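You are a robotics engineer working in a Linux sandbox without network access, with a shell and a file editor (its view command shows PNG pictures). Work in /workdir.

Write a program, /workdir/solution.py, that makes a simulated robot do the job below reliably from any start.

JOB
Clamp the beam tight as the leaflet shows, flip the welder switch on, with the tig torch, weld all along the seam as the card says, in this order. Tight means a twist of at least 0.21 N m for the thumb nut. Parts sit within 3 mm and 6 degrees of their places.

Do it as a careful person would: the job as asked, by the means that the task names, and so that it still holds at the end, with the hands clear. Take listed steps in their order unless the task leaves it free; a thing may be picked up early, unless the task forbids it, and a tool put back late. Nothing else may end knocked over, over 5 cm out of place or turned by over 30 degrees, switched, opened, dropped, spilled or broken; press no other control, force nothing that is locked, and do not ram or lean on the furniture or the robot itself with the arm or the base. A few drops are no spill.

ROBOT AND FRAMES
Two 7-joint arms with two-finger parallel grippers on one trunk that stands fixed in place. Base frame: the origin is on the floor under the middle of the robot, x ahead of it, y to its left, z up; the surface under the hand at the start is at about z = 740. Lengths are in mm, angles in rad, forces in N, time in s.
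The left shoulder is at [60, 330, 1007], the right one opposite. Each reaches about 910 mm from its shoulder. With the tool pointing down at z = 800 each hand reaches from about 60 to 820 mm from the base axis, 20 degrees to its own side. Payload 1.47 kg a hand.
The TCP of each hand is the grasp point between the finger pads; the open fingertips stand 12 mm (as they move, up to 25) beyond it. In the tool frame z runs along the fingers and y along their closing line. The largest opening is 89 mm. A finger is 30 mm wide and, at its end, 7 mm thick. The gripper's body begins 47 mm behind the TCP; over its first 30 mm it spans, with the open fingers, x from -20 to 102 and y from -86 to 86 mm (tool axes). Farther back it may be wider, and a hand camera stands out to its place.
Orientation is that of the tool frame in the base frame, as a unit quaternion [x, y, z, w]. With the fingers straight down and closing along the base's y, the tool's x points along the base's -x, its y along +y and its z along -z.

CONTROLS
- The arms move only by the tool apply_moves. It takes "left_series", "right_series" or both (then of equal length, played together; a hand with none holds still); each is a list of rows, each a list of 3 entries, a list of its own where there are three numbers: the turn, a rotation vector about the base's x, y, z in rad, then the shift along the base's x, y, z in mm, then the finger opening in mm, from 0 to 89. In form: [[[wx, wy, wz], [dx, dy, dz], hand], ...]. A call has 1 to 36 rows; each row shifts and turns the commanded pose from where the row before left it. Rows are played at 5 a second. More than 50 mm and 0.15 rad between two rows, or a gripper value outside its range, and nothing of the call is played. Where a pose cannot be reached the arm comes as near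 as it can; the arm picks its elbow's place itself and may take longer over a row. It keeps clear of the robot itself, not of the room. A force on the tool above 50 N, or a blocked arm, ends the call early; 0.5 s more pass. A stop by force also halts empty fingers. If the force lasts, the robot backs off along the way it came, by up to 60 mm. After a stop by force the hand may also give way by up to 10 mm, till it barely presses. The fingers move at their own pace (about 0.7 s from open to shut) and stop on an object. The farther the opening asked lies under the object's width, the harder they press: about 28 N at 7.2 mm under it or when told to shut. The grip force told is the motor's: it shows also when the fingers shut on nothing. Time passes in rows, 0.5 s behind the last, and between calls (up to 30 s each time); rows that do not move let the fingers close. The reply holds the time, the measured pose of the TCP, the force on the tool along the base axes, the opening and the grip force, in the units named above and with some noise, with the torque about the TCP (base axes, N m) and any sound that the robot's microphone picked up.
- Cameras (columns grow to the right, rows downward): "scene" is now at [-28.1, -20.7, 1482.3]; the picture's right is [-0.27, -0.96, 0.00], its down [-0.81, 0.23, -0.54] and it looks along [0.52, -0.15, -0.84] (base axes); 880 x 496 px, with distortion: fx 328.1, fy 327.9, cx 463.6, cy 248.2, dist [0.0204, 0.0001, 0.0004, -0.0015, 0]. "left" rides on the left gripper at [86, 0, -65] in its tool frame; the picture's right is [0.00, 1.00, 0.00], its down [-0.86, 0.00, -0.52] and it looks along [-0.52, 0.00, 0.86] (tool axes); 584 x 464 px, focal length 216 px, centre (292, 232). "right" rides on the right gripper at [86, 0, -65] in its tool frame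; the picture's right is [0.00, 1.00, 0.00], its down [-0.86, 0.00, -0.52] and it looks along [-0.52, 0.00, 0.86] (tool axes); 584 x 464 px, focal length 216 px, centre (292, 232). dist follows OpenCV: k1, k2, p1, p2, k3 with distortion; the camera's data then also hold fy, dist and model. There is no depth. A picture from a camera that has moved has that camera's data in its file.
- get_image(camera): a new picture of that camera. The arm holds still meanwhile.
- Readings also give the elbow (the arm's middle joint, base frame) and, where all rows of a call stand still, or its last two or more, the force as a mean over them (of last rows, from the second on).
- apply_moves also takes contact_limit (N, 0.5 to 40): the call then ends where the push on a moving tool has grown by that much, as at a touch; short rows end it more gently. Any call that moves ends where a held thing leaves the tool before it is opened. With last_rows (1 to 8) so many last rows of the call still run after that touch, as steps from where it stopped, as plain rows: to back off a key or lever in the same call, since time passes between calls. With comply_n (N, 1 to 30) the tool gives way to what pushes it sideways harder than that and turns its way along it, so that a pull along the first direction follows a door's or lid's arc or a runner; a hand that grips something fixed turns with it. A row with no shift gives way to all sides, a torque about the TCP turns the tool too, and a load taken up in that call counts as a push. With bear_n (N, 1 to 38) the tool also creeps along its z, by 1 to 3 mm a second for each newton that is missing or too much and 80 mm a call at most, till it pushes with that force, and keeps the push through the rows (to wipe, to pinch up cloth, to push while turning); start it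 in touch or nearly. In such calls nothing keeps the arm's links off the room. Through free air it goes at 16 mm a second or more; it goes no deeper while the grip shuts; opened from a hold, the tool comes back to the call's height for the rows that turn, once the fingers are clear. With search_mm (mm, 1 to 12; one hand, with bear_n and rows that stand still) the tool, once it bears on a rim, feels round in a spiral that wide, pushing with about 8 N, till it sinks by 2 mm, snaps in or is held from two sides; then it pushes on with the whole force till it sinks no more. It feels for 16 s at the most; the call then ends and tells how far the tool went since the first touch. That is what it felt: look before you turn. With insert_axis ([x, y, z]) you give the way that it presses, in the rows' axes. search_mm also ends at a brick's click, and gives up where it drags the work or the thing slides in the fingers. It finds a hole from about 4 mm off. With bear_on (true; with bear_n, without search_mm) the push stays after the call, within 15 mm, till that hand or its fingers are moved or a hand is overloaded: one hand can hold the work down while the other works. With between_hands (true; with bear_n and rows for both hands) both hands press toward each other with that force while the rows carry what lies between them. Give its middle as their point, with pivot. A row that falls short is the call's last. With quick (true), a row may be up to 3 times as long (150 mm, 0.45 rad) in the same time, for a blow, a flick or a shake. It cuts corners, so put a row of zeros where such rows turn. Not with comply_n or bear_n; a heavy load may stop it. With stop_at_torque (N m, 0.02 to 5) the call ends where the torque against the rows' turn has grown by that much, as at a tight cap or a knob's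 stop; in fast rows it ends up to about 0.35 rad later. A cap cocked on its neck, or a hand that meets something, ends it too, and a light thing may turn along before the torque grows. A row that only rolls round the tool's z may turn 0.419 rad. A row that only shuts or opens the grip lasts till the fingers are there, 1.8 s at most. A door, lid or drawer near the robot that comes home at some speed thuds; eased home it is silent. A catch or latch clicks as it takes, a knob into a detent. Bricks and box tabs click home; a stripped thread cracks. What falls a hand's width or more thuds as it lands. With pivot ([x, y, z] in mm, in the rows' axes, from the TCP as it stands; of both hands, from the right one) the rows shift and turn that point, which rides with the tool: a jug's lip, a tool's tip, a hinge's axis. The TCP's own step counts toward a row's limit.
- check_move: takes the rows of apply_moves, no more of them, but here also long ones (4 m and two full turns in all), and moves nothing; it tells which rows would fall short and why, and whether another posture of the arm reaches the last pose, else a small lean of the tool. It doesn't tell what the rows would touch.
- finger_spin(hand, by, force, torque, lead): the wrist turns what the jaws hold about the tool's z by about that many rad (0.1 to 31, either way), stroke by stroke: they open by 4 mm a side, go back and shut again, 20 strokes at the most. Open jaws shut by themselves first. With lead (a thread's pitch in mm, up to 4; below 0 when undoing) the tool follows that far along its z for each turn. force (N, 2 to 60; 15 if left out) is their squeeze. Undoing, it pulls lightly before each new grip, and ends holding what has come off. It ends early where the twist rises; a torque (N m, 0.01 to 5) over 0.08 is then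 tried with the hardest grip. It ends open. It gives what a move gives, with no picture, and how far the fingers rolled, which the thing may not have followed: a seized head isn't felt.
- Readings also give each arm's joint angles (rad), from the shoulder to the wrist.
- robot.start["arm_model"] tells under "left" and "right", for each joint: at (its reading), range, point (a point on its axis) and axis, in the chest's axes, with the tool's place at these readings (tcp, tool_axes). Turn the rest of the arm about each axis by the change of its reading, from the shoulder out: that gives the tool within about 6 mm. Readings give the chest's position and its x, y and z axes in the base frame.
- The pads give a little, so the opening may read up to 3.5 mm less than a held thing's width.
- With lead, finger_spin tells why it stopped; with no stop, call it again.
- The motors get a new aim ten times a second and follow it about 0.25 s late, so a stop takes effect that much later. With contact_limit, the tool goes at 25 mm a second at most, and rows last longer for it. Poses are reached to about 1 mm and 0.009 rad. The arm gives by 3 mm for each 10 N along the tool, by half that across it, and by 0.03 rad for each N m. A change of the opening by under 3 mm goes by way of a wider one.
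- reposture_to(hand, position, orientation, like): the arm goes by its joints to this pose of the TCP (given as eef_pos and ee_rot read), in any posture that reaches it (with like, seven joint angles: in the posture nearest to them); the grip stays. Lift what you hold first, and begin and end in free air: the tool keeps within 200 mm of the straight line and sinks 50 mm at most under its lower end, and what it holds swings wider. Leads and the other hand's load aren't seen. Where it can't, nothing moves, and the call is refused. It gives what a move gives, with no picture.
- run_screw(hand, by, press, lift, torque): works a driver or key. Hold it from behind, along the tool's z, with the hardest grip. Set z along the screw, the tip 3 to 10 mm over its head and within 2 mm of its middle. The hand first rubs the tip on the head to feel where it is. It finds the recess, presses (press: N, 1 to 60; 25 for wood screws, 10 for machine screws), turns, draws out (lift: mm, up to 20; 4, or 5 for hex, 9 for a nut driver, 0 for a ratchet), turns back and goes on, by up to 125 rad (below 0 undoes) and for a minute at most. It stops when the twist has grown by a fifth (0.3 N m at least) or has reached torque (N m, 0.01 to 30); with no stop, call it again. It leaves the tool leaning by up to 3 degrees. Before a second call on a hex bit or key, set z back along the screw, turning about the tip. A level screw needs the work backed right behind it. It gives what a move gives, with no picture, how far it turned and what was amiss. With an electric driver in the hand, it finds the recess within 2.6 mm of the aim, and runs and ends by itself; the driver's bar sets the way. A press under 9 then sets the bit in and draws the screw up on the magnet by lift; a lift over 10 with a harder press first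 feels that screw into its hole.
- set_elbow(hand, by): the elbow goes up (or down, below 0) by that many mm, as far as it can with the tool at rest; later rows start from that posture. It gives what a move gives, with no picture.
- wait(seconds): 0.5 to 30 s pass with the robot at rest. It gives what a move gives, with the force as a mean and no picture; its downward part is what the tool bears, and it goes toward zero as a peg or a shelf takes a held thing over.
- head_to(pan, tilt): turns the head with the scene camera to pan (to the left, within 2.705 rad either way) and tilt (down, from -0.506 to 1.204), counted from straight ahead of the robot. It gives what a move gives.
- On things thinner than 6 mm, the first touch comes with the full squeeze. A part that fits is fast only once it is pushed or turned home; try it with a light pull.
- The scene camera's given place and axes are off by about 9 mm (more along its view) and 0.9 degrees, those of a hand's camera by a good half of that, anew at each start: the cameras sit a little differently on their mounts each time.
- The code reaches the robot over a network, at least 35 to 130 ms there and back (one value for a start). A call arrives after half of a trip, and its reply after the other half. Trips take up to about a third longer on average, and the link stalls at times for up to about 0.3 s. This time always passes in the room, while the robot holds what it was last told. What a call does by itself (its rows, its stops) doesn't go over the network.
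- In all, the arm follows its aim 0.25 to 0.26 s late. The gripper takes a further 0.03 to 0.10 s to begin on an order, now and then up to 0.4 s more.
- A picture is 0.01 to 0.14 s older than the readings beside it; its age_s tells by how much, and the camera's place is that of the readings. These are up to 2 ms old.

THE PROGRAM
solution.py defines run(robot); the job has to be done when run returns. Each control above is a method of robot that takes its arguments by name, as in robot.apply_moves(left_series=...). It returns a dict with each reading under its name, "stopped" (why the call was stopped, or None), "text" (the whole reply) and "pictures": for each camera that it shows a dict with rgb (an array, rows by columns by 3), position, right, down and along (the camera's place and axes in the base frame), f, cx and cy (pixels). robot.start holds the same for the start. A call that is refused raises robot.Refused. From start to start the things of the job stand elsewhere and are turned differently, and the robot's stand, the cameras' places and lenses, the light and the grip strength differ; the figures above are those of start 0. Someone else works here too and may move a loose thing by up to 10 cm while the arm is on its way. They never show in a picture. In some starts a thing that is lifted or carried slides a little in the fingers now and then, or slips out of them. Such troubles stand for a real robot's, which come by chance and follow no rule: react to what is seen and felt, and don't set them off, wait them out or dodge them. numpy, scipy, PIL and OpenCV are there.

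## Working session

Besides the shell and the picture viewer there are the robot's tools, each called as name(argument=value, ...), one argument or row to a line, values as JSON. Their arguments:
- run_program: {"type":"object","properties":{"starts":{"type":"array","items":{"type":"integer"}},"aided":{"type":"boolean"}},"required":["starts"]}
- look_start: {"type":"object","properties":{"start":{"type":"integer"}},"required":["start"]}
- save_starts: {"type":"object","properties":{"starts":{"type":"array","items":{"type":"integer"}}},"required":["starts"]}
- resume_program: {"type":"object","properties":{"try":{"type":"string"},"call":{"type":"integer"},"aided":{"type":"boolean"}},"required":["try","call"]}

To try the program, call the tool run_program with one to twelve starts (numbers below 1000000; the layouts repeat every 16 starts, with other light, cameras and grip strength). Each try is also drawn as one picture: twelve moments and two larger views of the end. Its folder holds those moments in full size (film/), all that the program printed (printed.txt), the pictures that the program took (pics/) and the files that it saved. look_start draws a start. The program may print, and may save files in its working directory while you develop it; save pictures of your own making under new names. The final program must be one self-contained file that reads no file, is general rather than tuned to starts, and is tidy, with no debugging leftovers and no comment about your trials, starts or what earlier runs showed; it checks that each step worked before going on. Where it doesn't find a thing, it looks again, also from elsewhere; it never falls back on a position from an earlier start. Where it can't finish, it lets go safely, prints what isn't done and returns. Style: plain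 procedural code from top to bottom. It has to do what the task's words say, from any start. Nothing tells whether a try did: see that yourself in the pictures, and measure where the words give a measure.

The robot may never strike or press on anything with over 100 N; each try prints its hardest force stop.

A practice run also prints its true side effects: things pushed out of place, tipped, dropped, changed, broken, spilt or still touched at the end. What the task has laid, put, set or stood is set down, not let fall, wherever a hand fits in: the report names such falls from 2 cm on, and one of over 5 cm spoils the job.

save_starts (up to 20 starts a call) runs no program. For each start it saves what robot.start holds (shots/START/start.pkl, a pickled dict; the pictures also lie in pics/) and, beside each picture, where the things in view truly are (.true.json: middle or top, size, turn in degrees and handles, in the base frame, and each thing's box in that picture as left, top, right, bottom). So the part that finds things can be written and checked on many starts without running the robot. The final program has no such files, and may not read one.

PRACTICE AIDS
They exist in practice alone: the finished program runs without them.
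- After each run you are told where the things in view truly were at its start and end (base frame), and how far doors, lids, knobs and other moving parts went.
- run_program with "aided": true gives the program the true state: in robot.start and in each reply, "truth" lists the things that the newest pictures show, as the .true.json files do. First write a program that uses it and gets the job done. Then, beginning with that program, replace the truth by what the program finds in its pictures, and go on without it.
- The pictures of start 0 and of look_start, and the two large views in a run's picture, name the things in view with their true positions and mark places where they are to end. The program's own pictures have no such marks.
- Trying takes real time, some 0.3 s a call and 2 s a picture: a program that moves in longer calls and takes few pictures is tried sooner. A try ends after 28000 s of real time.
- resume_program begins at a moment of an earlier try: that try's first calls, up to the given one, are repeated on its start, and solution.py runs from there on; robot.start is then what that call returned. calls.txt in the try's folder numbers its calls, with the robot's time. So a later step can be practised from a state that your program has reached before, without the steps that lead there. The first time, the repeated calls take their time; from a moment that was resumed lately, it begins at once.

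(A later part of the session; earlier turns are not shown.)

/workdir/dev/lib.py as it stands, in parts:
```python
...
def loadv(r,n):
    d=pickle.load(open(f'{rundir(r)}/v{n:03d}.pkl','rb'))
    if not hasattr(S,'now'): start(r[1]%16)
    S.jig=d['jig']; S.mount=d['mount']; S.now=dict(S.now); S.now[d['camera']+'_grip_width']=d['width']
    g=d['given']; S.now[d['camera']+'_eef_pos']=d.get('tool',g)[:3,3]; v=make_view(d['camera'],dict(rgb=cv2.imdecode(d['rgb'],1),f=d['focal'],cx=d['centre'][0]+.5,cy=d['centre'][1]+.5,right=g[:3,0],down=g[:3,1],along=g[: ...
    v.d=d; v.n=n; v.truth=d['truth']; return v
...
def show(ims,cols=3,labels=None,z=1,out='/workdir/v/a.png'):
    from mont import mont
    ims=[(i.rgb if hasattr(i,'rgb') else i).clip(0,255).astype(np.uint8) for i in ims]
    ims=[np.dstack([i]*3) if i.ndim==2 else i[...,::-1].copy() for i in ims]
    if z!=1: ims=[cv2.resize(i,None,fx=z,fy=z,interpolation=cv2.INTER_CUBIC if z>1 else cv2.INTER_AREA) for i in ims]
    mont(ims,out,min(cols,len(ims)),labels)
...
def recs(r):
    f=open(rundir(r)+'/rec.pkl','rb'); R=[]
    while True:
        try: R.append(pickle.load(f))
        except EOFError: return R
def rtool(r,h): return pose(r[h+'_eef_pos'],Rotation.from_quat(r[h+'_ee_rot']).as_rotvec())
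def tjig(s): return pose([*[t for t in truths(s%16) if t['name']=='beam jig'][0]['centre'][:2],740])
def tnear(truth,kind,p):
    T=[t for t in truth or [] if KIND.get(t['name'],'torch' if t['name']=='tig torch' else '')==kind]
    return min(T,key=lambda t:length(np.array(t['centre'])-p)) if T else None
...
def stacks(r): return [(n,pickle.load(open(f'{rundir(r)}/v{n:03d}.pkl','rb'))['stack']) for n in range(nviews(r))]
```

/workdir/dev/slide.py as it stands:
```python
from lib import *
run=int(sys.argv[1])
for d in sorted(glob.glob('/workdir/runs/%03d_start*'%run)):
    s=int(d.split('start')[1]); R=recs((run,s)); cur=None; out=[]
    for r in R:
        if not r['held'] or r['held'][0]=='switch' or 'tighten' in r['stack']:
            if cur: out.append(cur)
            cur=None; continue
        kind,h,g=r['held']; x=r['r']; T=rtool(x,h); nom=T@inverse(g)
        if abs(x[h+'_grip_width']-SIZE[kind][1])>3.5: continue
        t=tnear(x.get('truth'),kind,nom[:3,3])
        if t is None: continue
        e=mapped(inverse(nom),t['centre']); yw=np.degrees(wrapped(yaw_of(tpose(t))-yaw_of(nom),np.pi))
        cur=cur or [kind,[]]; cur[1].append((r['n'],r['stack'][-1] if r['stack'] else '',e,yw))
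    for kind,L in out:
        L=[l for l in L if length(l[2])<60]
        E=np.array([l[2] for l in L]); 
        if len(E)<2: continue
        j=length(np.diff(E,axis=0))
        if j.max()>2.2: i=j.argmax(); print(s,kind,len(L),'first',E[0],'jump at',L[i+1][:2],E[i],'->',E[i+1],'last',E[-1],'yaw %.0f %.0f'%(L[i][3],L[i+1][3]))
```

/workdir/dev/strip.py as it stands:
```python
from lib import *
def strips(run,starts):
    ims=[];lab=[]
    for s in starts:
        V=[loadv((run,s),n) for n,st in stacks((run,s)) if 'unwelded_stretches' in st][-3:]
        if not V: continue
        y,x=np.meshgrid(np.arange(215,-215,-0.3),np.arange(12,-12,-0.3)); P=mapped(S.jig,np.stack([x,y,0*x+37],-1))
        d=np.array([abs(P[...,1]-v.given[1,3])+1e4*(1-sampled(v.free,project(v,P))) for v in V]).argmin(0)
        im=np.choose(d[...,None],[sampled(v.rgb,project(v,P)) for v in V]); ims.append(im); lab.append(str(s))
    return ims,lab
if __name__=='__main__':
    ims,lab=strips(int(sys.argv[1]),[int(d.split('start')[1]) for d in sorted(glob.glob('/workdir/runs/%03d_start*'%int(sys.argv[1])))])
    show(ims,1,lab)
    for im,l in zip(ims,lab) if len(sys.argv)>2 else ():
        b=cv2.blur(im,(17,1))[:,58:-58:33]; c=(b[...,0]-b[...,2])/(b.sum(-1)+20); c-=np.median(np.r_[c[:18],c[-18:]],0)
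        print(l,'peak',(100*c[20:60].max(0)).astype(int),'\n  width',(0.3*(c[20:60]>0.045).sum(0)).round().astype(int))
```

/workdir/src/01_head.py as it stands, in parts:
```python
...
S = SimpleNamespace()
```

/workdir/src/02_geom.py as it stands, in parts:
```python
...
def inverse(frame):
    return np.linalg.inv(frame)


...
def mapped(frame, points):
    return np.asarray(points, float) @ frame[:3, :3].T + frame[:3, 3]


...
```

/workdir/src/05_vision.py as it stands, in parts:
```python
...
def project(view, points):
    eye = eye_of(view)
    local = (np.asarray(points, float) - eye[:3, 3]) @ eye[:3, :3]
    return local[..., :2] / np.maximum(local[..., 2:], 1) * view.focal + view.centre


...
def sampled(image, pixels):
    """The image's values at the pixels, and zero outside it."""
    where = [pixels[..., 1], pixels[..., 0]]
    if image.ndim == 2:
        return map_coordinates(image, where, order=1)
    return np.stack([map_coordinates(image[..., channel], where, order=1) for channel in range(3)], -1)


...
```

```bash
cd /workdir/dev && python3 strip.py 14; python3 slide.py 14; cd ..; for s in 13 3 16; do echo == $s; dev/lg 14 $s 140 | sed '/plan_weld/,$d' | grep "left the tool\|False\|find_again\|put_back\|REFUSED"; dev/lg 14 $s 140 | sed -n '/plan_weld/,$p' | grep -v "close_on  -> True\|take  -> True\|carry .*True"; done
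```

```text
13 torch 12 first [ 12.59  -0.19 -12.13] jump at (354, 'run_bead') [ 12.78   0.06 -13.04] -> [ 13.39   0.26 -15.94] last [ 12.7    0.3  -15.38] yaw -0 -0
13 torch 24 first [ 14.94   0.12 -10.37] jump at (499, 'carry') [ 15.4   -0.22 -10.37] -> [ 15.    -0.48 -17.28] last [ 14.7    0.37 -16.58] yaw -0 0
14 torch 15 first [ 13.39   0.49 -11.43] jump at (311, 'carry') [ 13.49   0.62 -11.63] -> [ 13.1    0.4  -19.01] last [ 13.42   0.29 -18.35] yaw 0 0
18 tube 12 first [ 0.58  0.49 -0.31] jump at (124, 'carry') [ 0.58  0.49 -0.31] -> [ 0.17  0.07 -4.7 ] last [-0.83 -0.13 -5.01] yaw -0 -0
3 torch 12 first [ 13.04   0.26 -11.89] jump at (352, 'lower') [ 13.53  -0.39 -17.59] -> [ 19.97   0.01 -17.39] last [ 20.14  -0.51 -17.22] yaw 0 0
3 torch 12 first [ 15.    -0.33 -12.3 ] jump at (382, 'carry') [ 13.99   0.3  -12.29] -> [ 13.54  -0.16 -14.74] last [ 13.79  -0.03 -14.09] yaw 0 -0
8 strap 4 first [0.65 0.06 0.37] jump at (174, 'carry') [0.65 0.06 0.37] -> [ 0.04 -0.3  -2.4 ] last [ 0.53 -0.15 -3.02] yaw 0 -0
== 13
 274.4   #160 r1 the held thing left the tool F [0.1, 0.2, 0.4] T [-0.01, 0.0, 0.01] w 0.0 at [133.95 102.27  66.6 ] q [ 0.54  0.94 -0.01  1
 274.4  carry  <42.0 0.0 44.0|180.0> -> False 
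 276.8  put_back  -> None 
 285.2  find_again {strap <135.2 99.6 7.0|104.6>} -> None 
 624.5  plan_weld ->  
 633.5  handle_end  -> -56.25 
 639.5   handle_end  -> -56.25 
 645.5   #353 r21 CONTACT F [0.1, 0.1, -1.7] T [0.02, -0.04, 0.01] w 20.2 at [  0.05  91.17 108.  ]
 715.0  run_bead  198.50 -200.50 -> None 
 720.0   handle_end  -> -57.25 
 723.8    #360 r10 CONTACT F [-0.2, -0.2, -0.1] T [0.01, -0.02, -0.01] w 20.2 at [ -77.35 -325.73   95.3 ]
 723.8   lower  16 7 -> True 
 727.3  put_torch_back  -> None 
 736.5  unwelded_stretches -> [[200.00 190.00] [-20.00 -200.00]] 
 736.5  plan_weld ->  
 748.9  handle_end  -> -53.75 
 754.9   handle_end  -> -53.75 
 761.7   #389 r25 CONTACT F [-0.3, 0.4, -1.5] T [-0.03, 0.01, 0.03] w 19.9 at [ -0.55  91.47 106.1 ]
 765.1  run_bead  198.50 189.50 -> None 
 769.2   handle_end  -> -54.00 
 775.5   #396 r21 CONTACT F [1.3, 0.2, -1.2] T [0.04, 0.0, -0.01] w 19.9 at [   0.75 -130.13  106.8 ]
 779.5   #397 ['left hand out of reach, approached as far as the arm can: row 3 (row 3: the arm is stretched; short by 18.0 mm and 0.0 rad) 
 779.5  run_bead  -21.50 -200.50 -> None 
 784.5   handle_end  -> -53.75 
 788.5    #403 r11 CONTACT F [-0.6, 0.7, 0.1] T [-0.03, -0.07, -0.04] w 19.9 at [ -78.05 -326.03   91.1 ]
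 788.5   lower  16 7 -> True 
 792.1  put_torch_back  -> None 
 801.4  unwelded_stretches -> [[190.00 150.00] [60.00 50.00] [-50.00 -200.00]] 
 801.4  plan_weld ->  
 813.4  handle_end  -> -55.75 
 819.3   handle_end  -> -55.75 
 826.2   #432 r25 CONTACT F [0.0, -0.4, -1.5] T [-0.01, -0.06, -0.1] w 20.1 at [ -0.05  80.77 106.8 ]
 827.4   #433 ['left hand out of reach, approached as far as the arm can: row 2 (row 2: the arm is stretched; short by 40.0 mm and 0.0 rad) 
 827.4  run_bead  188.50 149.50 -> None 
 830.8   handle_end  -> -56.25 
 837.5   #439 r24 CONTACT F [0.6, 1.1, -1.6] T [0.09, 0.0, -0.02] w 20.1 at [  0.15 -46.83 106.6 ]
 838.8   #440 ['left hand out of reach, approached as far as the arm can: row 2 (row 2: the arm is stretched; short by 40.0 mm and 0.0 rad) 
 838.8  run_bead  58.50 49.50 -> None 
 842.3   handle_end  -> -56.25 
 848.2   #446 r20 CONTACT F [-0.9, 0.7, -1.5] T [0.08, 0.06, 0.06] w 20.1 at [   1.95 -160.33  108.5 ]
 849.5   #447 ['left hand out of reach, approached as far as the arm can: row 2 (row 2: the arm is stretched; short by 53.0 mm and 0.0 rad) 
 849.5  run_bead  -51.50 -200.50 -> None 
 854.5   handle_end  -> -55.75 
 858.6    #453 r12 CONTACT F [0.2, 0.6, 1.0] T [-0.02, 0.06, 0.01] w 20.1 at [ -79.55 -325.83   91.4 ]
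 858.6   lower  16 7 -> True 
 862.2  put_torch_back  -> None 
 871.3  unwelded_stretches -> [[170.00 160.00] [70.00 60.00] [-70.00 -200.00]] 
 871.3  plan_weld ->  
 883.6  handle_end  -> -53.25 
 889.6   handle_end  -> -53.25 
 895.9   #482 r22 CONTACT F [-1.3, -0.8, -1.6] T [0.0, -0.02, 0.09] w 20.2 at [  0.35  60.47 106.2 ]
 897.0   #483 ['left hand out of reach, approached as far as the arm can: row 2 (row 2: the arm is stretched; short by 39.0 mm and 0.0 rad) 
 897.0  run_bead  168.50 159.50 -> None 
 900.4   handle_end  -> -53.50 
 907.4   #489 r26 CONTACT F [0.0, -0.2, -1.8] T [0.03, 0.01, 0.07] w 20.2 at [  0.05 -38.43 106.  ]
 908.6   #490 ['left hand out of reach, approached as far as the arm can: row 2 (row 2: the arm is stretched; short by 38.0 mm and 0.0 rad) 
 908.6  run_bead  68.50 59.50 -> None 
 912.8   handle_end  -> -53.75 
 919.7   #496 r26 CONTACT F [-0.2, 0.0, -1.4] T [0.06, -0.07, -0.08] w 20.2 at [   0.55 -178.73  106.4 ]
 921.0   #497 ['left hand out of reach, approached as far as the arm can: row 2 (row 2: the arm is stretched; short by 51.0 mm and 0.0 rad) 
 921.0  run_bead  -71.50 -200.50 -> None 
 926.1   handle_end  -> -55.00 
 929.4    #503 r8 CONTACT F [-0.2, 0.2, -1.4] T [-0.02, 0.01, 0.01] w 20.2 at [ -78.35 -325.73   97.5 ]
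 929.4   lower  16 7 -> True 
 933.0  put_torch_back  -> None 
 942.1  unwelded_stretches -> [[-70.00 -200.00]] 
== 3
 282.1  take  -> False 
 289.4  find_again {nut <-127.0 221.0 8.5|0.0>} -> None 
 575.4  plan_weld ->  
 585.1  handle_end  -> -56.50 
 593.0   handle_end  -> -56.25 
 599.7   #346 r22 CONTACT F [0.4, -0.3, -1.2] T [0.0, -0.01, 0.01] w 20.5 at [-30.2   86.74 104.8 ]
 669.2  run_bead  198.50 -200.50 -> None 
 675.5   handle_end  -> -62.75 
 679.3    #353 r9 CONTACT F [-0.4, 0.8, 1.0] T [0.01, 0.12, 0.0] w 20.5 at [ -79.2  -325.56  100.9 ]
 679.3   lower  16 7 -> True 
 682.8  put_torch_back  -> None 
 701.5  unwelded_stretches -> [[90.00 -200.00]] 
 701.5  plan_weld ->  
 713.9  handle_end  -> -54.00 
 721.0   handle_end  -> -54.25 
 724.2   #386 r7 CONTACT F [0.0, 1.0, -1.9] T [0.05, -0.03, 0.02] w 20.3 at [  0.5  -11.26 118.9 ]
 775.7  run_bead  88.50 -200.50 -> None 
 782.3   handle_end  -> -54.25 
 785.9    #393 r9 CONTACT F [-0.3, 0.7, 0.1] T [-0.05, 0.06, 0.03] w 20.3 at [ -89.4  -326.06   99.8 ]
 785.9   lower  16 7 -> True 
 789.4  put_torch_back  -> None 
 798.7  unwelded_stretches -> [] 
== 16
 135.3  lies_home  <0.0 -213.4 24.5|0.0> -> False 
 150.0  find_again {run-off piece <-156.7 -15.6 12.5|91.9>} -> None (cpu 2.9)
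 163.0  take  -> False 
 203.2  find_again {run-off piece <-0.5 -205.3 24.5|0.1>} -> None (cpu 9.2)
 337.4  seat  -> False 
 348.4  put_back  -> None 
 363.8  find_again {tube <-98.1 -73.5 12.5|89.0>} -> None 
 394.4  seat  -> False 
 404.3  put_back  -> None 
 414.5  find_again {tube <-98.1 -74.4 12.5|89.0>} -> None 
 766.1  plan_weld ->  
 775.9  handle_end  -> -58.25 
 781.9   handle_end  -> -59.00 
 787.8   #453 r20 CONTACT F [1.0, 0.5, -1.3] T [0.02, -0.01, -0.04] w 20.1 at [  0.36  90.03 109.3 ]
 857.2  run_bead  198.50 -200.50 -> None 
 862.5   handle_end  -> -58.25 
 866.6    #460 r11 CONTACT F [1.0, -0.3, -0.3] T [-0.01, -0.04, 0.02] w 20.1 at [ -77.34 -324.87   92.7 ]
 866.6   lower  16 7 -> True 
 870.1  put_torch_back  -> None 
 879.3  unwelded_stretches -> [[200.00 190.00]] 
 879.3  plan_weld ->  
 893.4  handle_end  -> -57.75 
 899.8   handle_end  -> -58.25 
 906.2   #489 r23 CONTACT F [0.1, -0.3, -0.8] T [-0.01, -0.02, 0.03] w 20.0 at [  0.46  91.03 107.9 ]
 909.6  run_bead  198.50 189.50 -> None 
 915.1   handle_end  -> -57.75 
 919.1    #496 r11 CONTACT F [-0.2, 0.8, 0.5] T [0.0, 0.05, -0.01] w 20.0 at [ -75.94 -325.17   91.7 ]
 919.1   lower  16 7 -> True 
 922.7  put_torch_back  -> None 
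 932.0  unwelded_stretches -> [] 
```

View /workdir/v/a.png

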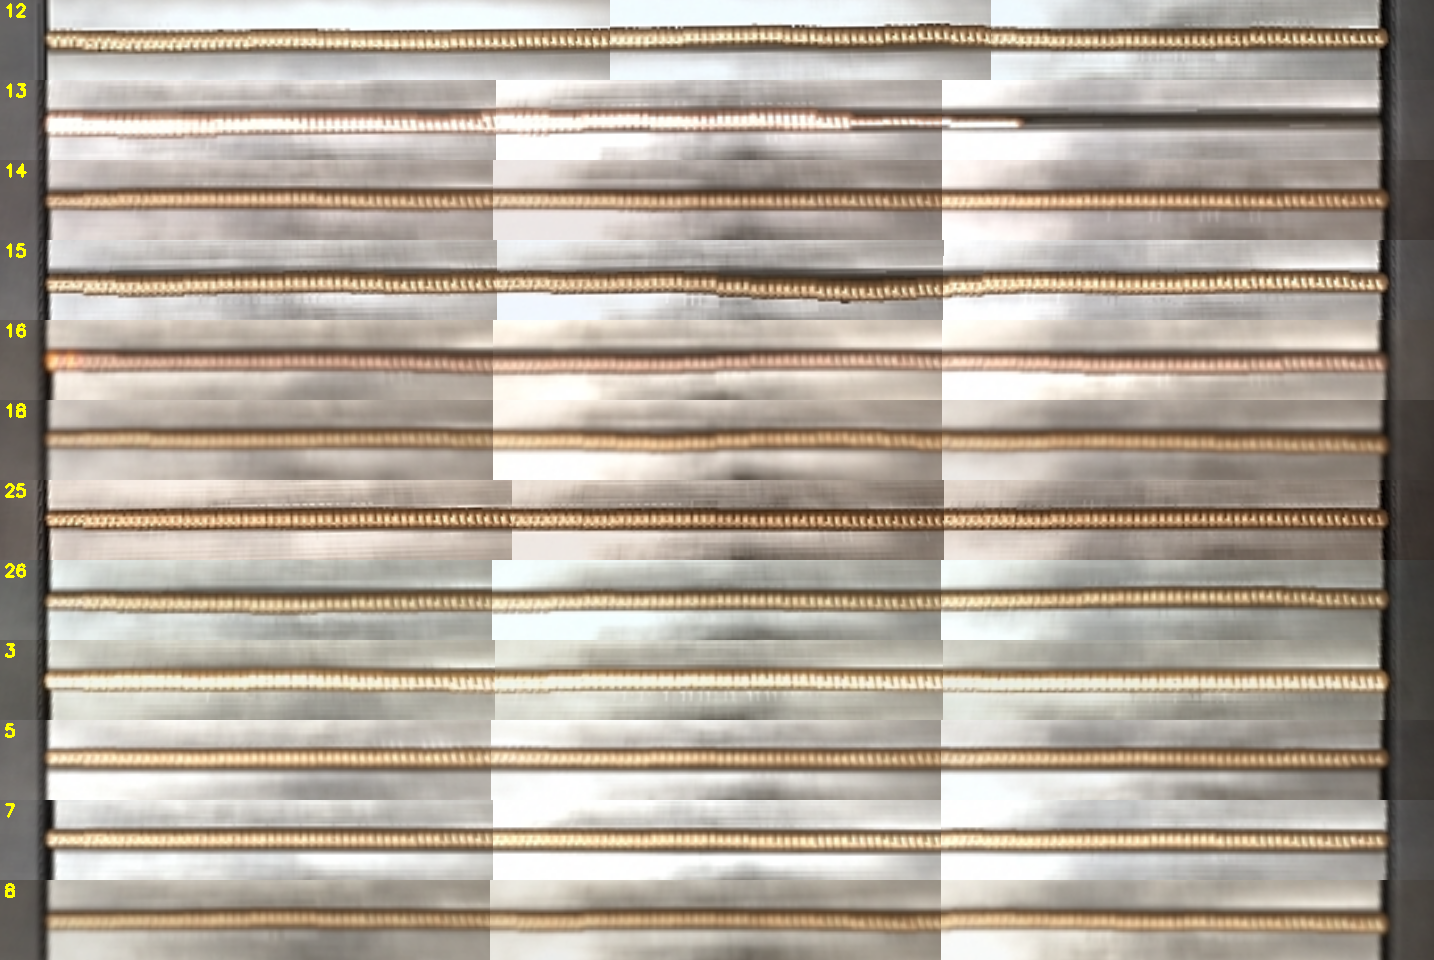

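```bash
cd /workdir; dev/lg 14 16 150 | sed -n '/plan_next_move/,/plan_next_move {strap/p' | grep -v "close_on  -> True\|take  -> True\|carry .*True"; cd dev; cat > wander.py <<'E'
from strip import *
for run in eval(sys.argv[1]):
  for d in sorted(glob.glob('/workdir/runs/%03d_start*'%run)):
    s=int(d.split('start')[1]); ims,_=strips(run,[s])
    if not ims: continue
    b=cv2.blur(ims[0],(17,1))[:,66:-58:66]; b=b/np.median(np.r_[b[:14],b[-14:]],0)
    w=(np.abs(b[...,0]/b[...,2]-1)-0.12).clip(0,0.1)[15:65]; x=np.arange(12,-12,-0.3)[15:65]
    R=recs((run,s)); i=[i for i,r in enumerate(R) if 'last_rows' in r['k']]
    if not i: continue
    h=R[i[0]]['held'][1]
    print(run,s,' '.join('%3d'%v for v in 10*(x@w)/(w.sum(0)+1e-9)),h[0],*([np.array(R[j]['r'][h+'_joint angles'])[:6].round(1) for j in (i[0]-1,i[0])] if len(sys.argv)>2 else []))
E
python3 wander.py '[13,14]' 1
```

```text
  78.5  plan_next_move {run-off piece <-206.7 271.6 12.5|144.6>} <0.0 -213.4 24.5|0.0> ->  
 108.2    #70 r6 CONTACT F [0.1, 0.6, -0.1] T [-0.01, 0.04, -0.04] w 24.7 at [   1.06 -210.97   61.4 ]
 126.0    #71 ['the right tool went since the first touch: [-0.2, 6.7, 0.0] F [-3.4, -0.2, 7.4] T [-0.05, 0.29, -0.02] w 24.7 at [   0.76 -203.87   51
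 128.0    #73 r3 CONTACT F [-1.4, -0.6, 1.6] T [-0.05, 0.06, 0.0] w 24.7 at [   0.46 -203.37   51.9 ]
 128.0   lower  17 7 -> True 
 131.6   #76 r3 CONTACT F [-3.5, 0.5, 1.1] T [0.0, 0.13, -0.04] w 24.7 at [   0.76 -206.17   51.9 ]
 131.6  seat  -> True 
 135.3  lies_home  <0.0 -213.4 24.5|0.0> -> False 
 150.0  find_again {run-off piece <-156.7 -15.6 12.5|91.9>} -> None (cpu 2.9)
 150.0  plan_next_move {run-off piece <-156.7 -15.6 12.5|91.9>} <0.0 -213.4 24.5|0.0> ->  (cpu 4.6)
 163.0  take  -> False 
 203.2  find_again {run-off piece <-0.5 -205.3 24.5|0.1>} -> None (cpu 9.2)
 203.2  plan_next_move {run-off piece <-0.5 -205.3 24.5|0.1>} <0.0 -213.4 24.5|0.0> ->  
 226.1    #138 r11 CONTACT F [0.0, 0.7, 0.3] T [0.0, 0.01, 0.0] w 25.3 at [  -0.04 -211.67   51.6 ]
 226.1   lower  17 7 -> True 
 229.8   #141 r4 CONTACT F [0.0, 2.1, -0.7] T [0.06, -0.04, 0.0] w 24.6 at [   0.06 -214.17   51.8 ]
 229.8  seat  -> True 
 233.4  lies_home  <0.0 -213.4 24.5|0.0> -> True 
 233.4  plan_next_move {run-off piece <100.5 505.5 12.5|56.4>} <0.0 213.4 24.5|0.0> ->  
 256.7    #159 r11 CONTACT F [-0.6, -0.5, 0.3] T [-0.02, -0.01, 0.0] w 24.7 at [ -0.64 210.03  51.9 ]
 256.7   lower  17 7 -> True 
 260.8   #162 r4 CONTACT F [-0.7, -0.2, 0.5] T [0.01, -0.03, 0.02] w 24.7 at [  0.36 213.83  51.9 ]
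 260.8  seat  -> True 
 264.4  lies_home  <0.0 213.4 24.5|0.0> -> True 
 264.4  plan_next_move {tube <-171.4 -26.2 12.5|-88.4>} <13.0 0.0 24.5|90.0> ->  
 284.8   balanced  -> True 
 290.2   #180 r14 CONTACT F [0.1, -1.7, -3.2] T [0.11, 0.0, -0.02] w 24.9 at [ 9.46 31.23 79.3 ]
 294.7   #182 r8 CONTACT F [-0.6, -0.9, -3.4] T [0.1, 0.02, 0.06] w 24.9 at [13.06 27.73 57.4 ]
 297.9   #184 r7 CONTACT F [-0.2, 0.5, -0.9] T [0.24, 0.07, 0.16] w 24.9 at [12.86 27.93 51.5 ]
 297.9  seat  -> True 
 306.3   #189 r15 CONTACT F [-0.2, -0.6, 0.7] T [0.01, 0.02, 0.0] w 0.9 at [12.76 25.23 64.  ]
 307.7  lies_home  <13.0 0.0 24.5|90.0> -> True 
 307.7  plan_next_move {tube <-98.7 -73.9 12.5|88.7>} <-12.4 0.0 36.5|90.0> ->  
 327.4   balanced  -> True 
 331.4   #204 r3 CONTACT F [0.0, 1.0, -4.2] T [0.04, 0.0, -0.01] w 24.6 at [-15.64  11.93  79.8 ]
 332.8   #205 r4 CONTACT F [0.2, 0.6, -2.5] T [0.1, 0.02, -0.02] w 24.6 at [-16.24  10.43  80.5 ]
 337.4   #207 r8 CONTACT F [-1.3, -0.2, -4.1] T [0.03, 0.13, 0.04] w 24.6 at [-11.64  10.23  74.3 ]
 337.4  seat  -> False 
 346.0   #210 r21 CONTACT F [1.5, 0.4, -2.3] T [-0.31, -0.03, 0.02] w 24.6 at [-97.74 -58.97  42.2 ]
 348.4  put_back  -> None 
 363.8  find_again {tube <-98.1 -73.5 12.5|89.0>} -> None 
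 363.8  plan_next_move {tube <-98.1 -73.5 12.5|89.0>} <-12.4 0.0 36.5|90.0> ->  
 383.1   balanced  -> True 
 388.9   #236 r12 CONTACT F [0.0, 1.8, -4.8] T [0.1, -0.02, -0.06] w 24.9 at [-14.84   9.53  82.9 ]
 390.7   #237 r6 CONTACT F [-0.4, 3.0, -2.9] T [0.07, 0.04, -0.03] w 24.9 at [-15.44  12.53  79.  ]
 392.2   #238 r4 CONTACT F [0.7, -0.2, -2.5] T [0.04, 0.0, 0.02] w 24.9 at [-15.04  12.03  79.3 ]
 394.4   #240 r3 CONTACT F [0.9, 0.7, -2.3] T [0.05, 0.06, -0.02] w 24.9 at [-15.64  11.63  79.4 ]
 394.4  seat  -> False 
 401.9   #243 r20 CONTACT F [-1.2, -0.6, -3.2] T [0.02, 0.05, -0.04] w 24.9 at [-97.44 -60.17  42.8 ]
 404.3  put_back  -> None 
 414.5  find_again {tube <-98.1 -74.4 12.5|89.0>} -> None 
 414.5  plan_next_move {tube <-98.1 -74.4 12.5|89.0>} <-12.4 0.0 36.5|90.0> ->  
 433.8   balanced  -> True 
 439.5   #267 r12 CONTACT F [0.0, 1.1, -3.3] T [0.01, -0.01, 0.09] w 24.7 at [-16.24  10.33  84.2 ]
 441.0   #268 r4 CONTACT F [0.8, 1.4, -2.7] T [0.08, -0.02, 0.01] w 24.7 at [-15.84  11.93  79.5 ]
 443.5   #269 r8 CONTACT F [-0.1, 2.0, -2.7] T [0.07, 0.04, -0.11] w 24.7 at [-11.24  11.53  79.1 ]
 447.6   #271 r12 CONTACT F [-0.3, 1.1, -3.0] T [0.07, 0.01, 0.03] w 24.7 at [-12.04  12.43  65.5 ]
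 447.6  seat  -> True 
 455.8   #276 r14 CONTACT F [0.0, -0.5, 1.5] T [0.03, 0.01, -0.02] w 1.2 at [-11.84  15.53  65.2 ]
 457.2  lies_home  <-12.4 0.0 24.5|90.0> -> True 
 457.2  plan_next_move {strap <68.7 322.7 7.0|102.1>} <42.0 0.0 44.0|0.0> ->  
 481.0  plan_next_move {strap <-161.5 493.3 7.0|159.4>} <-42.0 0.0 44.0|0.0> ->  
 503.1    #303 r11 CONTACT F [0.7, -0.9, 0.9] T [0.0, -0.03, -0.02] w 24.0 at [-36.94   0.43  78.7 ]
 509.9    #304 ['the right tool went since the first touch: [1.6, -1.1, -13.9]', 'stopped in row 2 (right hand): it sank and bears again, or is held f
 512.1    #306 r4 CONTACT F [0.0, -0.6, -0.5] T [0.0, -0.03, -0.01] w 24.0 at [-35.14  -0.37  64.8 ]
 512.1   lower  31.00 8 -> True 
 512.1  seat  -> True 
 515.7  lies_home  <-42.0 0.0 44.0|0.0> -> True 
 515.7  plan_next_move {nut <-19.2 339.0 8.5|0.0>} <42.0 0.0 66.5|0.0> ->  
 533.4    #320 r7 CONTACT F [-0.4, -0.1, 1.0] T [0.04, 0.0, -0.02] w 27.8 at [42.06  0.03 85.8 ]
 533.4   lower  10.00 4.50 -> True 
 533.4  seat  -> True 
 537.0  lies_home  <42.0 0.0 66.5|0.0> -> True 
 537.0  plan_next_move {nut <-169.4 341.6 8.5|0.0>} <-42.0 0.0 66.5|0.0> ->  
 555.0    #336 r5 CONTACT F [0.2, 0.9, -0.4] T [-0.01, -0.02, 0.0] w 28.0 at [-42.44  -1.07  89.9 ]
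 555.0   lower  10.00 4.50 -> True 
 555.0  seat  -> True 
 558.6  lies_home  <-42.0 0.0 66.5|0.0> -> True 
 558.6   plan_strokes {nut <42.0 0.0 66.5|0.0>} ->  
 628.1   #371 r14 TORQUE F [2.0, 2.4, 0.0] T [0.03, 0.0, -0.1] w 28.2 at [42.46  0.33 77.5 ] q [ 0.9   0.44 -0.72  2.06  0.41  0.78  1.87]
 641.6   #375 r22 TORQUE F [-1.9, 1.6, 1.9] T [0.07, -0.21, -0.06] w 27.6 at [41.26  1.03 77.9 ] q [ 0.26  0.33 -0.04  2.07  0.03  0.74 -1.94]
 648.6   #379 r9 TORQUE F [-1.1, 0.6, 0.4] T [-0.01, -0.03, -0.25] w 27.4 at [41.96 -0.17 77.9 ] q [ 0.17  0.34  0.05  2.07 -0.03  0.74 -2.4 ]
 651.1  tighten {nut <41.9 -0.2 58.7|-29.2 0.1 -0.1>} -> None 
 651.1   plan_strokes {nut <-42.0 0.0 66.5|0.0>} ->  
 723.1   #414 r4 TORQUE F [-0.1, 0.1, -0.3] T [-0.01, 0.0, -0.06] w 28.5 at [-42.14   0.23  77.8 ] q [-0.    0.11  0.26  2.39 -0.05  0.65 -1.88]
 730.9   #418 r10 TORQUE F [1.2, -0.2, -0.1] T [0.08, -0.05, -0.21] w 27.8 at [-41.94  -0.17  79.4 ] q [-0.03  0.11  0.29  2.39 -0.06  0.65 -2.31]
 738.3   #422 r12 TORQUE F [-0.6, 1.1, 0.5] T [-0.02, 0.06, -0.27] w 27.9 at [-42.14  -0.07  79.  ] q [-0.03  0.11  0.29  2.39 -0.06  0.65 -2.21]
 740.8  tighten {nut <-42.1 -0.2 59.8|-35.5 -0.2 -0.2>} -> None 
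 740.8  plan_next_move {switch <-65.2 -439.8 58.0|0.0>} <-65.2 -439.8 58.0|0.0> ->  
 746.9  switch_heading V45 -> 0.77 
 760.6  #434 ['heard: click', 'stopped in row 34 (right hand): TORQUE F [0.0, -0.3, 0.6] T [-0.29, -0.35, 0.09] w 12.0 at [ -64.74 -440.17   76.6 ] q 
 766.1  switch_heading V46 -> -0.80 
 766.1  plan_weld ->  
 775.9  handle_end  -> -58.25 
 781.9   handle_end  -> -59.00 
 787.8   #453 r20 CONTACT F [1.0, 0.5, -1.3] T [0.02, -0.01, -0.04] w 20.1 at [  0.36  90.03 109.3 ]
 857.2  run_bead  198.50 -200.50 -> None 
 862.5   handle_end  -> -58.25 
 866.6    #460 r11 CONTACT F [1.0, -0.3, -0.3] T [-0.01, -0.04, 0.02] w 20.1 at [ -77.34 -324.87   92.7 ]
 866.6   lower  16 7 -> True 
 870.1  put_torch_back  -> None 
 879.3  unwelded_stretches -> [[200.00 190.00]] 
 879.3  plan_weld ->  
 893.4  handle_end  -> -57.75 
 899.8   handle_end  -> -58.25 
 906.2   #489 r23 CONTACT F [0.1, -0.3, -0.8] T [-0.01, -0.02, 0.03] w 20.0 at [  0.46  91.03 107.9 ]
 909.6  run_bead  198.50 189.50 -> None 
 915.1   handle_end  -> -57.75 
 919.1    #496 r11 CONTACT F [-0.2, 0.8, 0.5] T [0.0, 0.05, -0.01] w 20.0 at [ -75.94 -325.17   91.7 ]
 919.1   lower  16 7 -> True 
 922.7  put_torch_back  -> None 
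 932.0  unwelded_stretches -> [] 
13 1   1   2   4   4   5   4   1   3   6   4   5   4   4   4   5   5   4   2   0  -1 l [ 0.3 -0.  -0.3  2.4 -0.   0.7] [ 0.7  0.4  0.1  1.7 -0.   1. ]
13 11  14  11  10   7   2   5   6   3   3   6   5   2   0   4   7  10  12   9   8   3 r [0.7 0.9 0.  1.2 0.4 0.8] [ 0.3  0.3 -0.1  2.   0.5  0.9]
13 4   8   6   2   4   5   2   1   5   5   5   7   9   8   7   0  -2  -1   1   2   0 r [0.8 0.7 0.1 1.4 0.  0.9] [ 0.3 -0.  -0.   2.4  0.2  0.8]
14 12  -2  -6  -5   0  -2  -4  -3   0   0   4   6   6   2   9   5   0   2   3   6   4 r [ 0.7  1.2 -0.3  0.8  0.2  0.8] [ 0.1  1.  -0.1  0.7  0.3  1.4]
14 13  11   5   0   7  11   9   6  17   8   7   7   8   1   2  11   6   4   2   3   6 r [ 0.3  0.4  0.3  1.9 -0.2  0.9] [-0.2  0.1 -0.   2.2 -0.   0.8]
14 14   2   5   6   5   4   2   2   4   3   0   2   3   2   1   1   1   3   2   1   1 r [ 0.7  0.7  0.1  1.4 -0.1  1.1] [ 0.2  0.1 -0.1  2.2  0.   0.9]
14 15  -6 -12  -7  -5  -1  -6  -4  -1  -4  -1 -11 -17 -23 -18  -6  -4  -8  -7  -2  -4 r [ 0.3  0.4  0.3  1.9 -0.1  0.9] [-0.2  0.1 -0.   2.2  0.   0.9]
14 16   2   0   1   1   2   0  -5  -5  -4  -6   1   3   3   0   0  -2  -5  -8  -6  -4 r [ 0.1  0.3  0.3  2.1 -0.1  0.8] [-0.4  0.2 -0.   2.1  0.   0.9]
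14 18   4   7   4   4   7   7   3   3   2  -4   3   6   5  -2  -1   2   1   0  -3  -6 r [ 0.4  0.5  0.3  1.8 -0.1  0.9] [-0.1  0.1 -0.   2.2  0.   0.8]
14 25   3   1   3   4   5   5   4   3   3   4   3   2   1   0   4   5   5   5   4   4 r [ 0.7  0.9  0.   1.1 -0.   1.2] [ 0.3  0.2 -0.2  2.   0.   0.9]
14 26   0  -3  -3  -7  -4  -2  -1  -2   4   2   3   0   0  -1   2   5   9  10  10   4 r [ 0.6  0.6  0.3  1.6 -0.2  1. ] [ 0.1 -0.1  0.1  2.4  0.   0.8]
14 3  16  10  12  12   8   4   4   9  14  10  10   9  10   6  15  14  11   6   6   4 r [ 0.9  1.  -0.2  1.2  0.3  0.5] [ 0.2  0.6 -0.1  1.6  0.5  1. ]
14 5   4   4   4   5   6   4   5   5   4   5   4   4   3   3   5   5   6   5   3   2 r [ 0.6  0.6  0.3  1.6 -0.2  1. ] [ 0.1 -0.1  0.1  2.4  0.   0.8]
14 7   3   3   3   5   4   3   2   2   2   1   1  -1  -1  -3   0   0   0   0  -1  -2 r [ 0.1  0.3  0.3  2.1 -0.1  0.8] [-0.4  0.2 -0.   2.1  0.   0.9]
14 8   1   2   3   6   4   4   1   0   5   5   5   3   0  -2   5   4   0   0  -2  -5 r [ 0.3  0.4  0.3  1.9 -0.1  0.9] [-0.2  0.1 -0.   2.2  0.   0.9]
```

```bash
cd /workdir/dev; cat > t.py <<'E'
from lib import *
for s in (3,5,7,8,12,13,14,15,16,18,25,26):
    R=recs((14,s)); W=[r['r'] for r in R if r['name']=='wait' and not r['held']]
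    err=[]
    for a,b in zip(R,R[1:]):
        if b['name']=='wait' and a['name']=='apply_moves' and not a['r']['stopped']:
            h='left' if 'left_series' in a['k'] else 'right'; err.append(np.array(b['r'][h+'_eef_pos'])-a['r'][h+'_eef_pos'])
    print(s,'F sd',np.std([w['left_wrist_force'] for w in W],0),np.std([w['right_wrist_force'] for w in W],0),'settle',np.std(err,0))
R=recs((14,16)); J=tjig(0)[:3,3]
for r in R:
    if 200<=r['n']<=207 or 234<=r['n']<=240 or 266<=r['n']<=272:
        x=r['r']; T=rtool(x,'right'); t=tnear(x['truth'],'tube',T[:3,3]-[0,0,30]); 
        if not r['held']: continue
        H=T@inverse(r['held'][2]); A=r['aim']['right']@inverse(r['held'][2])
        print(r['n'],len(r['k'].get('right_series',[])),r['k'].get('contact_limit'),bool(x['stopped']),np.array(t['centre'])-J,t['tilt'],'ends',mapped(H,[(200,0,-12.5),(-200,0,-12.5)]).ravel()-np.r_[J,J],x['right_wrist_force'],x['right_wrist_torque'])
print([np.array(t['centre'])-J for t in x['truth'] if t['name']=='run-off piece'])
E
python3 t.py
```

```text
3 F sd [0.51 0.51 0.55] [0.54 0.53 0.41] settle [0.29 0.3  0.44]
5 F sd [0.5  0.42 0.52] [0.41 0.47 0.49] settle [0.27 0.26 0.34]
7 F sd [0.47 0.44 0.56] [0.56 0.47 0.59] settle [0.28 0.33 0.47]
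8 F sd [0.37 0.53 0.38] [0.52 0.44 0.48] settle [0.27 0.23 0.23]
12 F sd [0.54 0.48 0.48] [0.44 0.55 0.49] settle [0.51 0.5  0.88]
13 F sd [0.48 0.55 0.43] [0.49 0.5  0.53] settle [0.28 0.41 0.44]
14 F sd [0.41 0.43 0.6 ] [0.54 0.56 0.52] settle [0.31 0.22 0.37]
15 F sd [0.44 0.45 0.45] [0.54 0.4  0.6 ] settle [0.27 0.24 0.34]
16 F sd [0.55 0.54 0.48] [0.53 0.51 0.54] settle [0.24 0.21 0.28]
18 F sd [0.44 0.49 0.53] [0.49 0.61 0.57] settle [0.37 0.26 0.61]
25 F sd [0.44 0.5  0.48] [0.56 0.46 0.59] settle [0.23 0.26 0.33]
26 F sd [0.53 0.47 0.47] [0.48 0.46 0.5 ] settle [0.3  0.35 0.36]
200 0 None False [-13.  -1.  88.] 0 ends [-377.75 -307.97  390.99 -242.04 -658.66  254.61] [0.1, -0.4, 0.3] [-0.02, 0.01, 0.02]
201 0 None False [-13.  -1.  88.] 0 ends [-377.75 -307.97  390.99 -242.04 -658.66  254.61] [0.9, -0.6, -1.4] [-0.01, -0.01, -0.02]
202 0 None False [-13.  -1.  88.] 0 ends [-377.75 -307.97  390.99 -242.04 -658.66  254.61] [-0.3, 1.2, -1.0] [-0.03, 0.01, 0.01]
203 0 5 False [-16.  -7.  52.] 4 ends [-377.75 -307.87  390.99 -242.04 -658.56  254.61] [-1.3, -0.2, -0.5] [0.01, -0.02, 0.0]
204 0 2.5 True [-16.  -5.  51.] 4 ends [-378.14 -308.06  390.99 -241.46 -658.37  254.61] [-0.7, 0.1, -0.3] [-0.03, -0.01, 0.0]
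205 0 8 True [-16.  -6.  51.] 2 ends [-378.24 -308.06  390.99 -241.56 -658.37  254.61] [-0.2, 0.4, -0.6] [0.05, 0.02, 0.02]
206 0 3 False [-11.  -6.  51.] 2 ends [-377.75 -307.87  390.99 -242.04 -658.56  254.61] [-0.3, 0.0, -0.2] [0.02, -0.01, 0.01]
207 0 6 True [-12.  -6.  45.] 2 ends [-378.24 -308.16  390.99 -241.56 -658.47  254.61] [-0.9, 0.9, 0.0] [0.0, 0.0, 0.03]
234 0 None False [-12.   3.  86.] 1 ends [ -12.13 -198.31   75.16  -12.07  201.69   74.39] [0.2, 0.0, -2.8] [0.03, -0.02, 0.01]
235 10 5 False [-15.   9.  51.] 4 ends [ -15.1  -191.28   27.02  -16.42  207.98   51.35] [0.2, -0.2, -3.6] [0.05, -0.03, 0.01]
236 17 2.5 True [-15.  -3.  52.] 4 ends [ -14.69 -202.56   27.87  -15.45  196.69   52.29] [0.0, 1.8, -4.8] [0.1, -0.02, -0.06]
237 7 8 True [-15.  -1.  48.] 2 ends [ -15.15 -201.53   32.21  -16.05  198.37   41.21] [-0.4, 3.0, -2.9] [0.07, 0.04, -0.03]
238 8 3 True [-15.  -1.  49.] 2 ends [ -14.75 -202.03   32.51  -15.65  197.87   41.51] [0.7, -0.2, -2.5] [0.04, 0.0, 0.02]
239 1 None False [-15.  -1.  49.] 2 ends [ -15.15 -202.13   32.51  -16.05  197.77   41.51] [0.1, 1.9, -3.1] [0.04, -0.01, 0.01]
240 12 6 True [-16.  -2.  49.] 2 ends [ -15.75 -202.51   32.96  -16.    197.41   41.3 ] [0.9, 0.7, -2.3] [0.05, 0.06, -0.02]
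266 10 5 False [-15.   7.  52.] 4 ends [ -14.51 -191.35   26.79  -15.73  207.76   53.43] [0.3, -0.4, -3.6] [0.05, -0.01, 0.0]
267 17 2.5 True [-16.  -3.  53.] 4 ends [ -15.61 -201.45   27.99  -16.83  197.66   54.63] [0.0, 1.1, -3.3] [0.01, -0.01, 0.09]
268 7 8 True [-16.  -2.  49.] 2 ends [ -16.36 -201.22   28.73  -15.36  198.44   45.16] [0.8, 1.4, -2.7] [0.08, -0.02, 0.01]
269 8 3 True [-11.  -2.  49.] 2 ends [ -12.74 -201.7    28.68   -9.96  197.98   44.46] [-0.1, 2.0, -2.7] [0.07, 0.04, -0.11]
270 1 None False [-12.  -2.  49.] 2 ends [ -12.85 -201.65   28.23  -10.63  197.98   45.22] [-0.1, 2.9, -3.9] [0.05, -0.01, -0.09]
271 12 6 True [-12.  -1.  35.] 2 ends [ -12.15 -200.8    15.08  -11.82  198.88   30.86] [-0.3, 1.1, -3.0] [0.07, 0.01, 0.03]
[array([   1., -213.,   24.]), array([  1., 214.,  24.])]
```

```bash
cd /workdir/dev; cat > t.py <<'E'
from lib import *
ims=[];lab=[]
def crop(v,y0):
    y,x=np.meshgrid(np.arange(y0+30,y0-30,-0.125),np.arange(9,-9,-0.125)); return sampled(v.rgb,project(v,mapped(S.jig,np.stack([x,y,0*x+37],-1))))
for s,sel,y0 in ((16,(2,5),180),(7,(2,),180),(13,(2,5,11),180),(13,(1,4,10),-30),(3,(2,5),90),(15,(1,),-40),(12,(2,),180),(26,(2,),180),(18,(2,),180)):
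    ns=[n for n,st in stacks((14,s)) if 'unwelded_stretches' in st]
    for i in sel: ims.append(crop(loadv((14,s),ns[i]),y0)); lab.append(f'{s} look{i//3} y{y0}')
show(ims,3,lab)
E
python3 t.py
```

```text
(no output)
```

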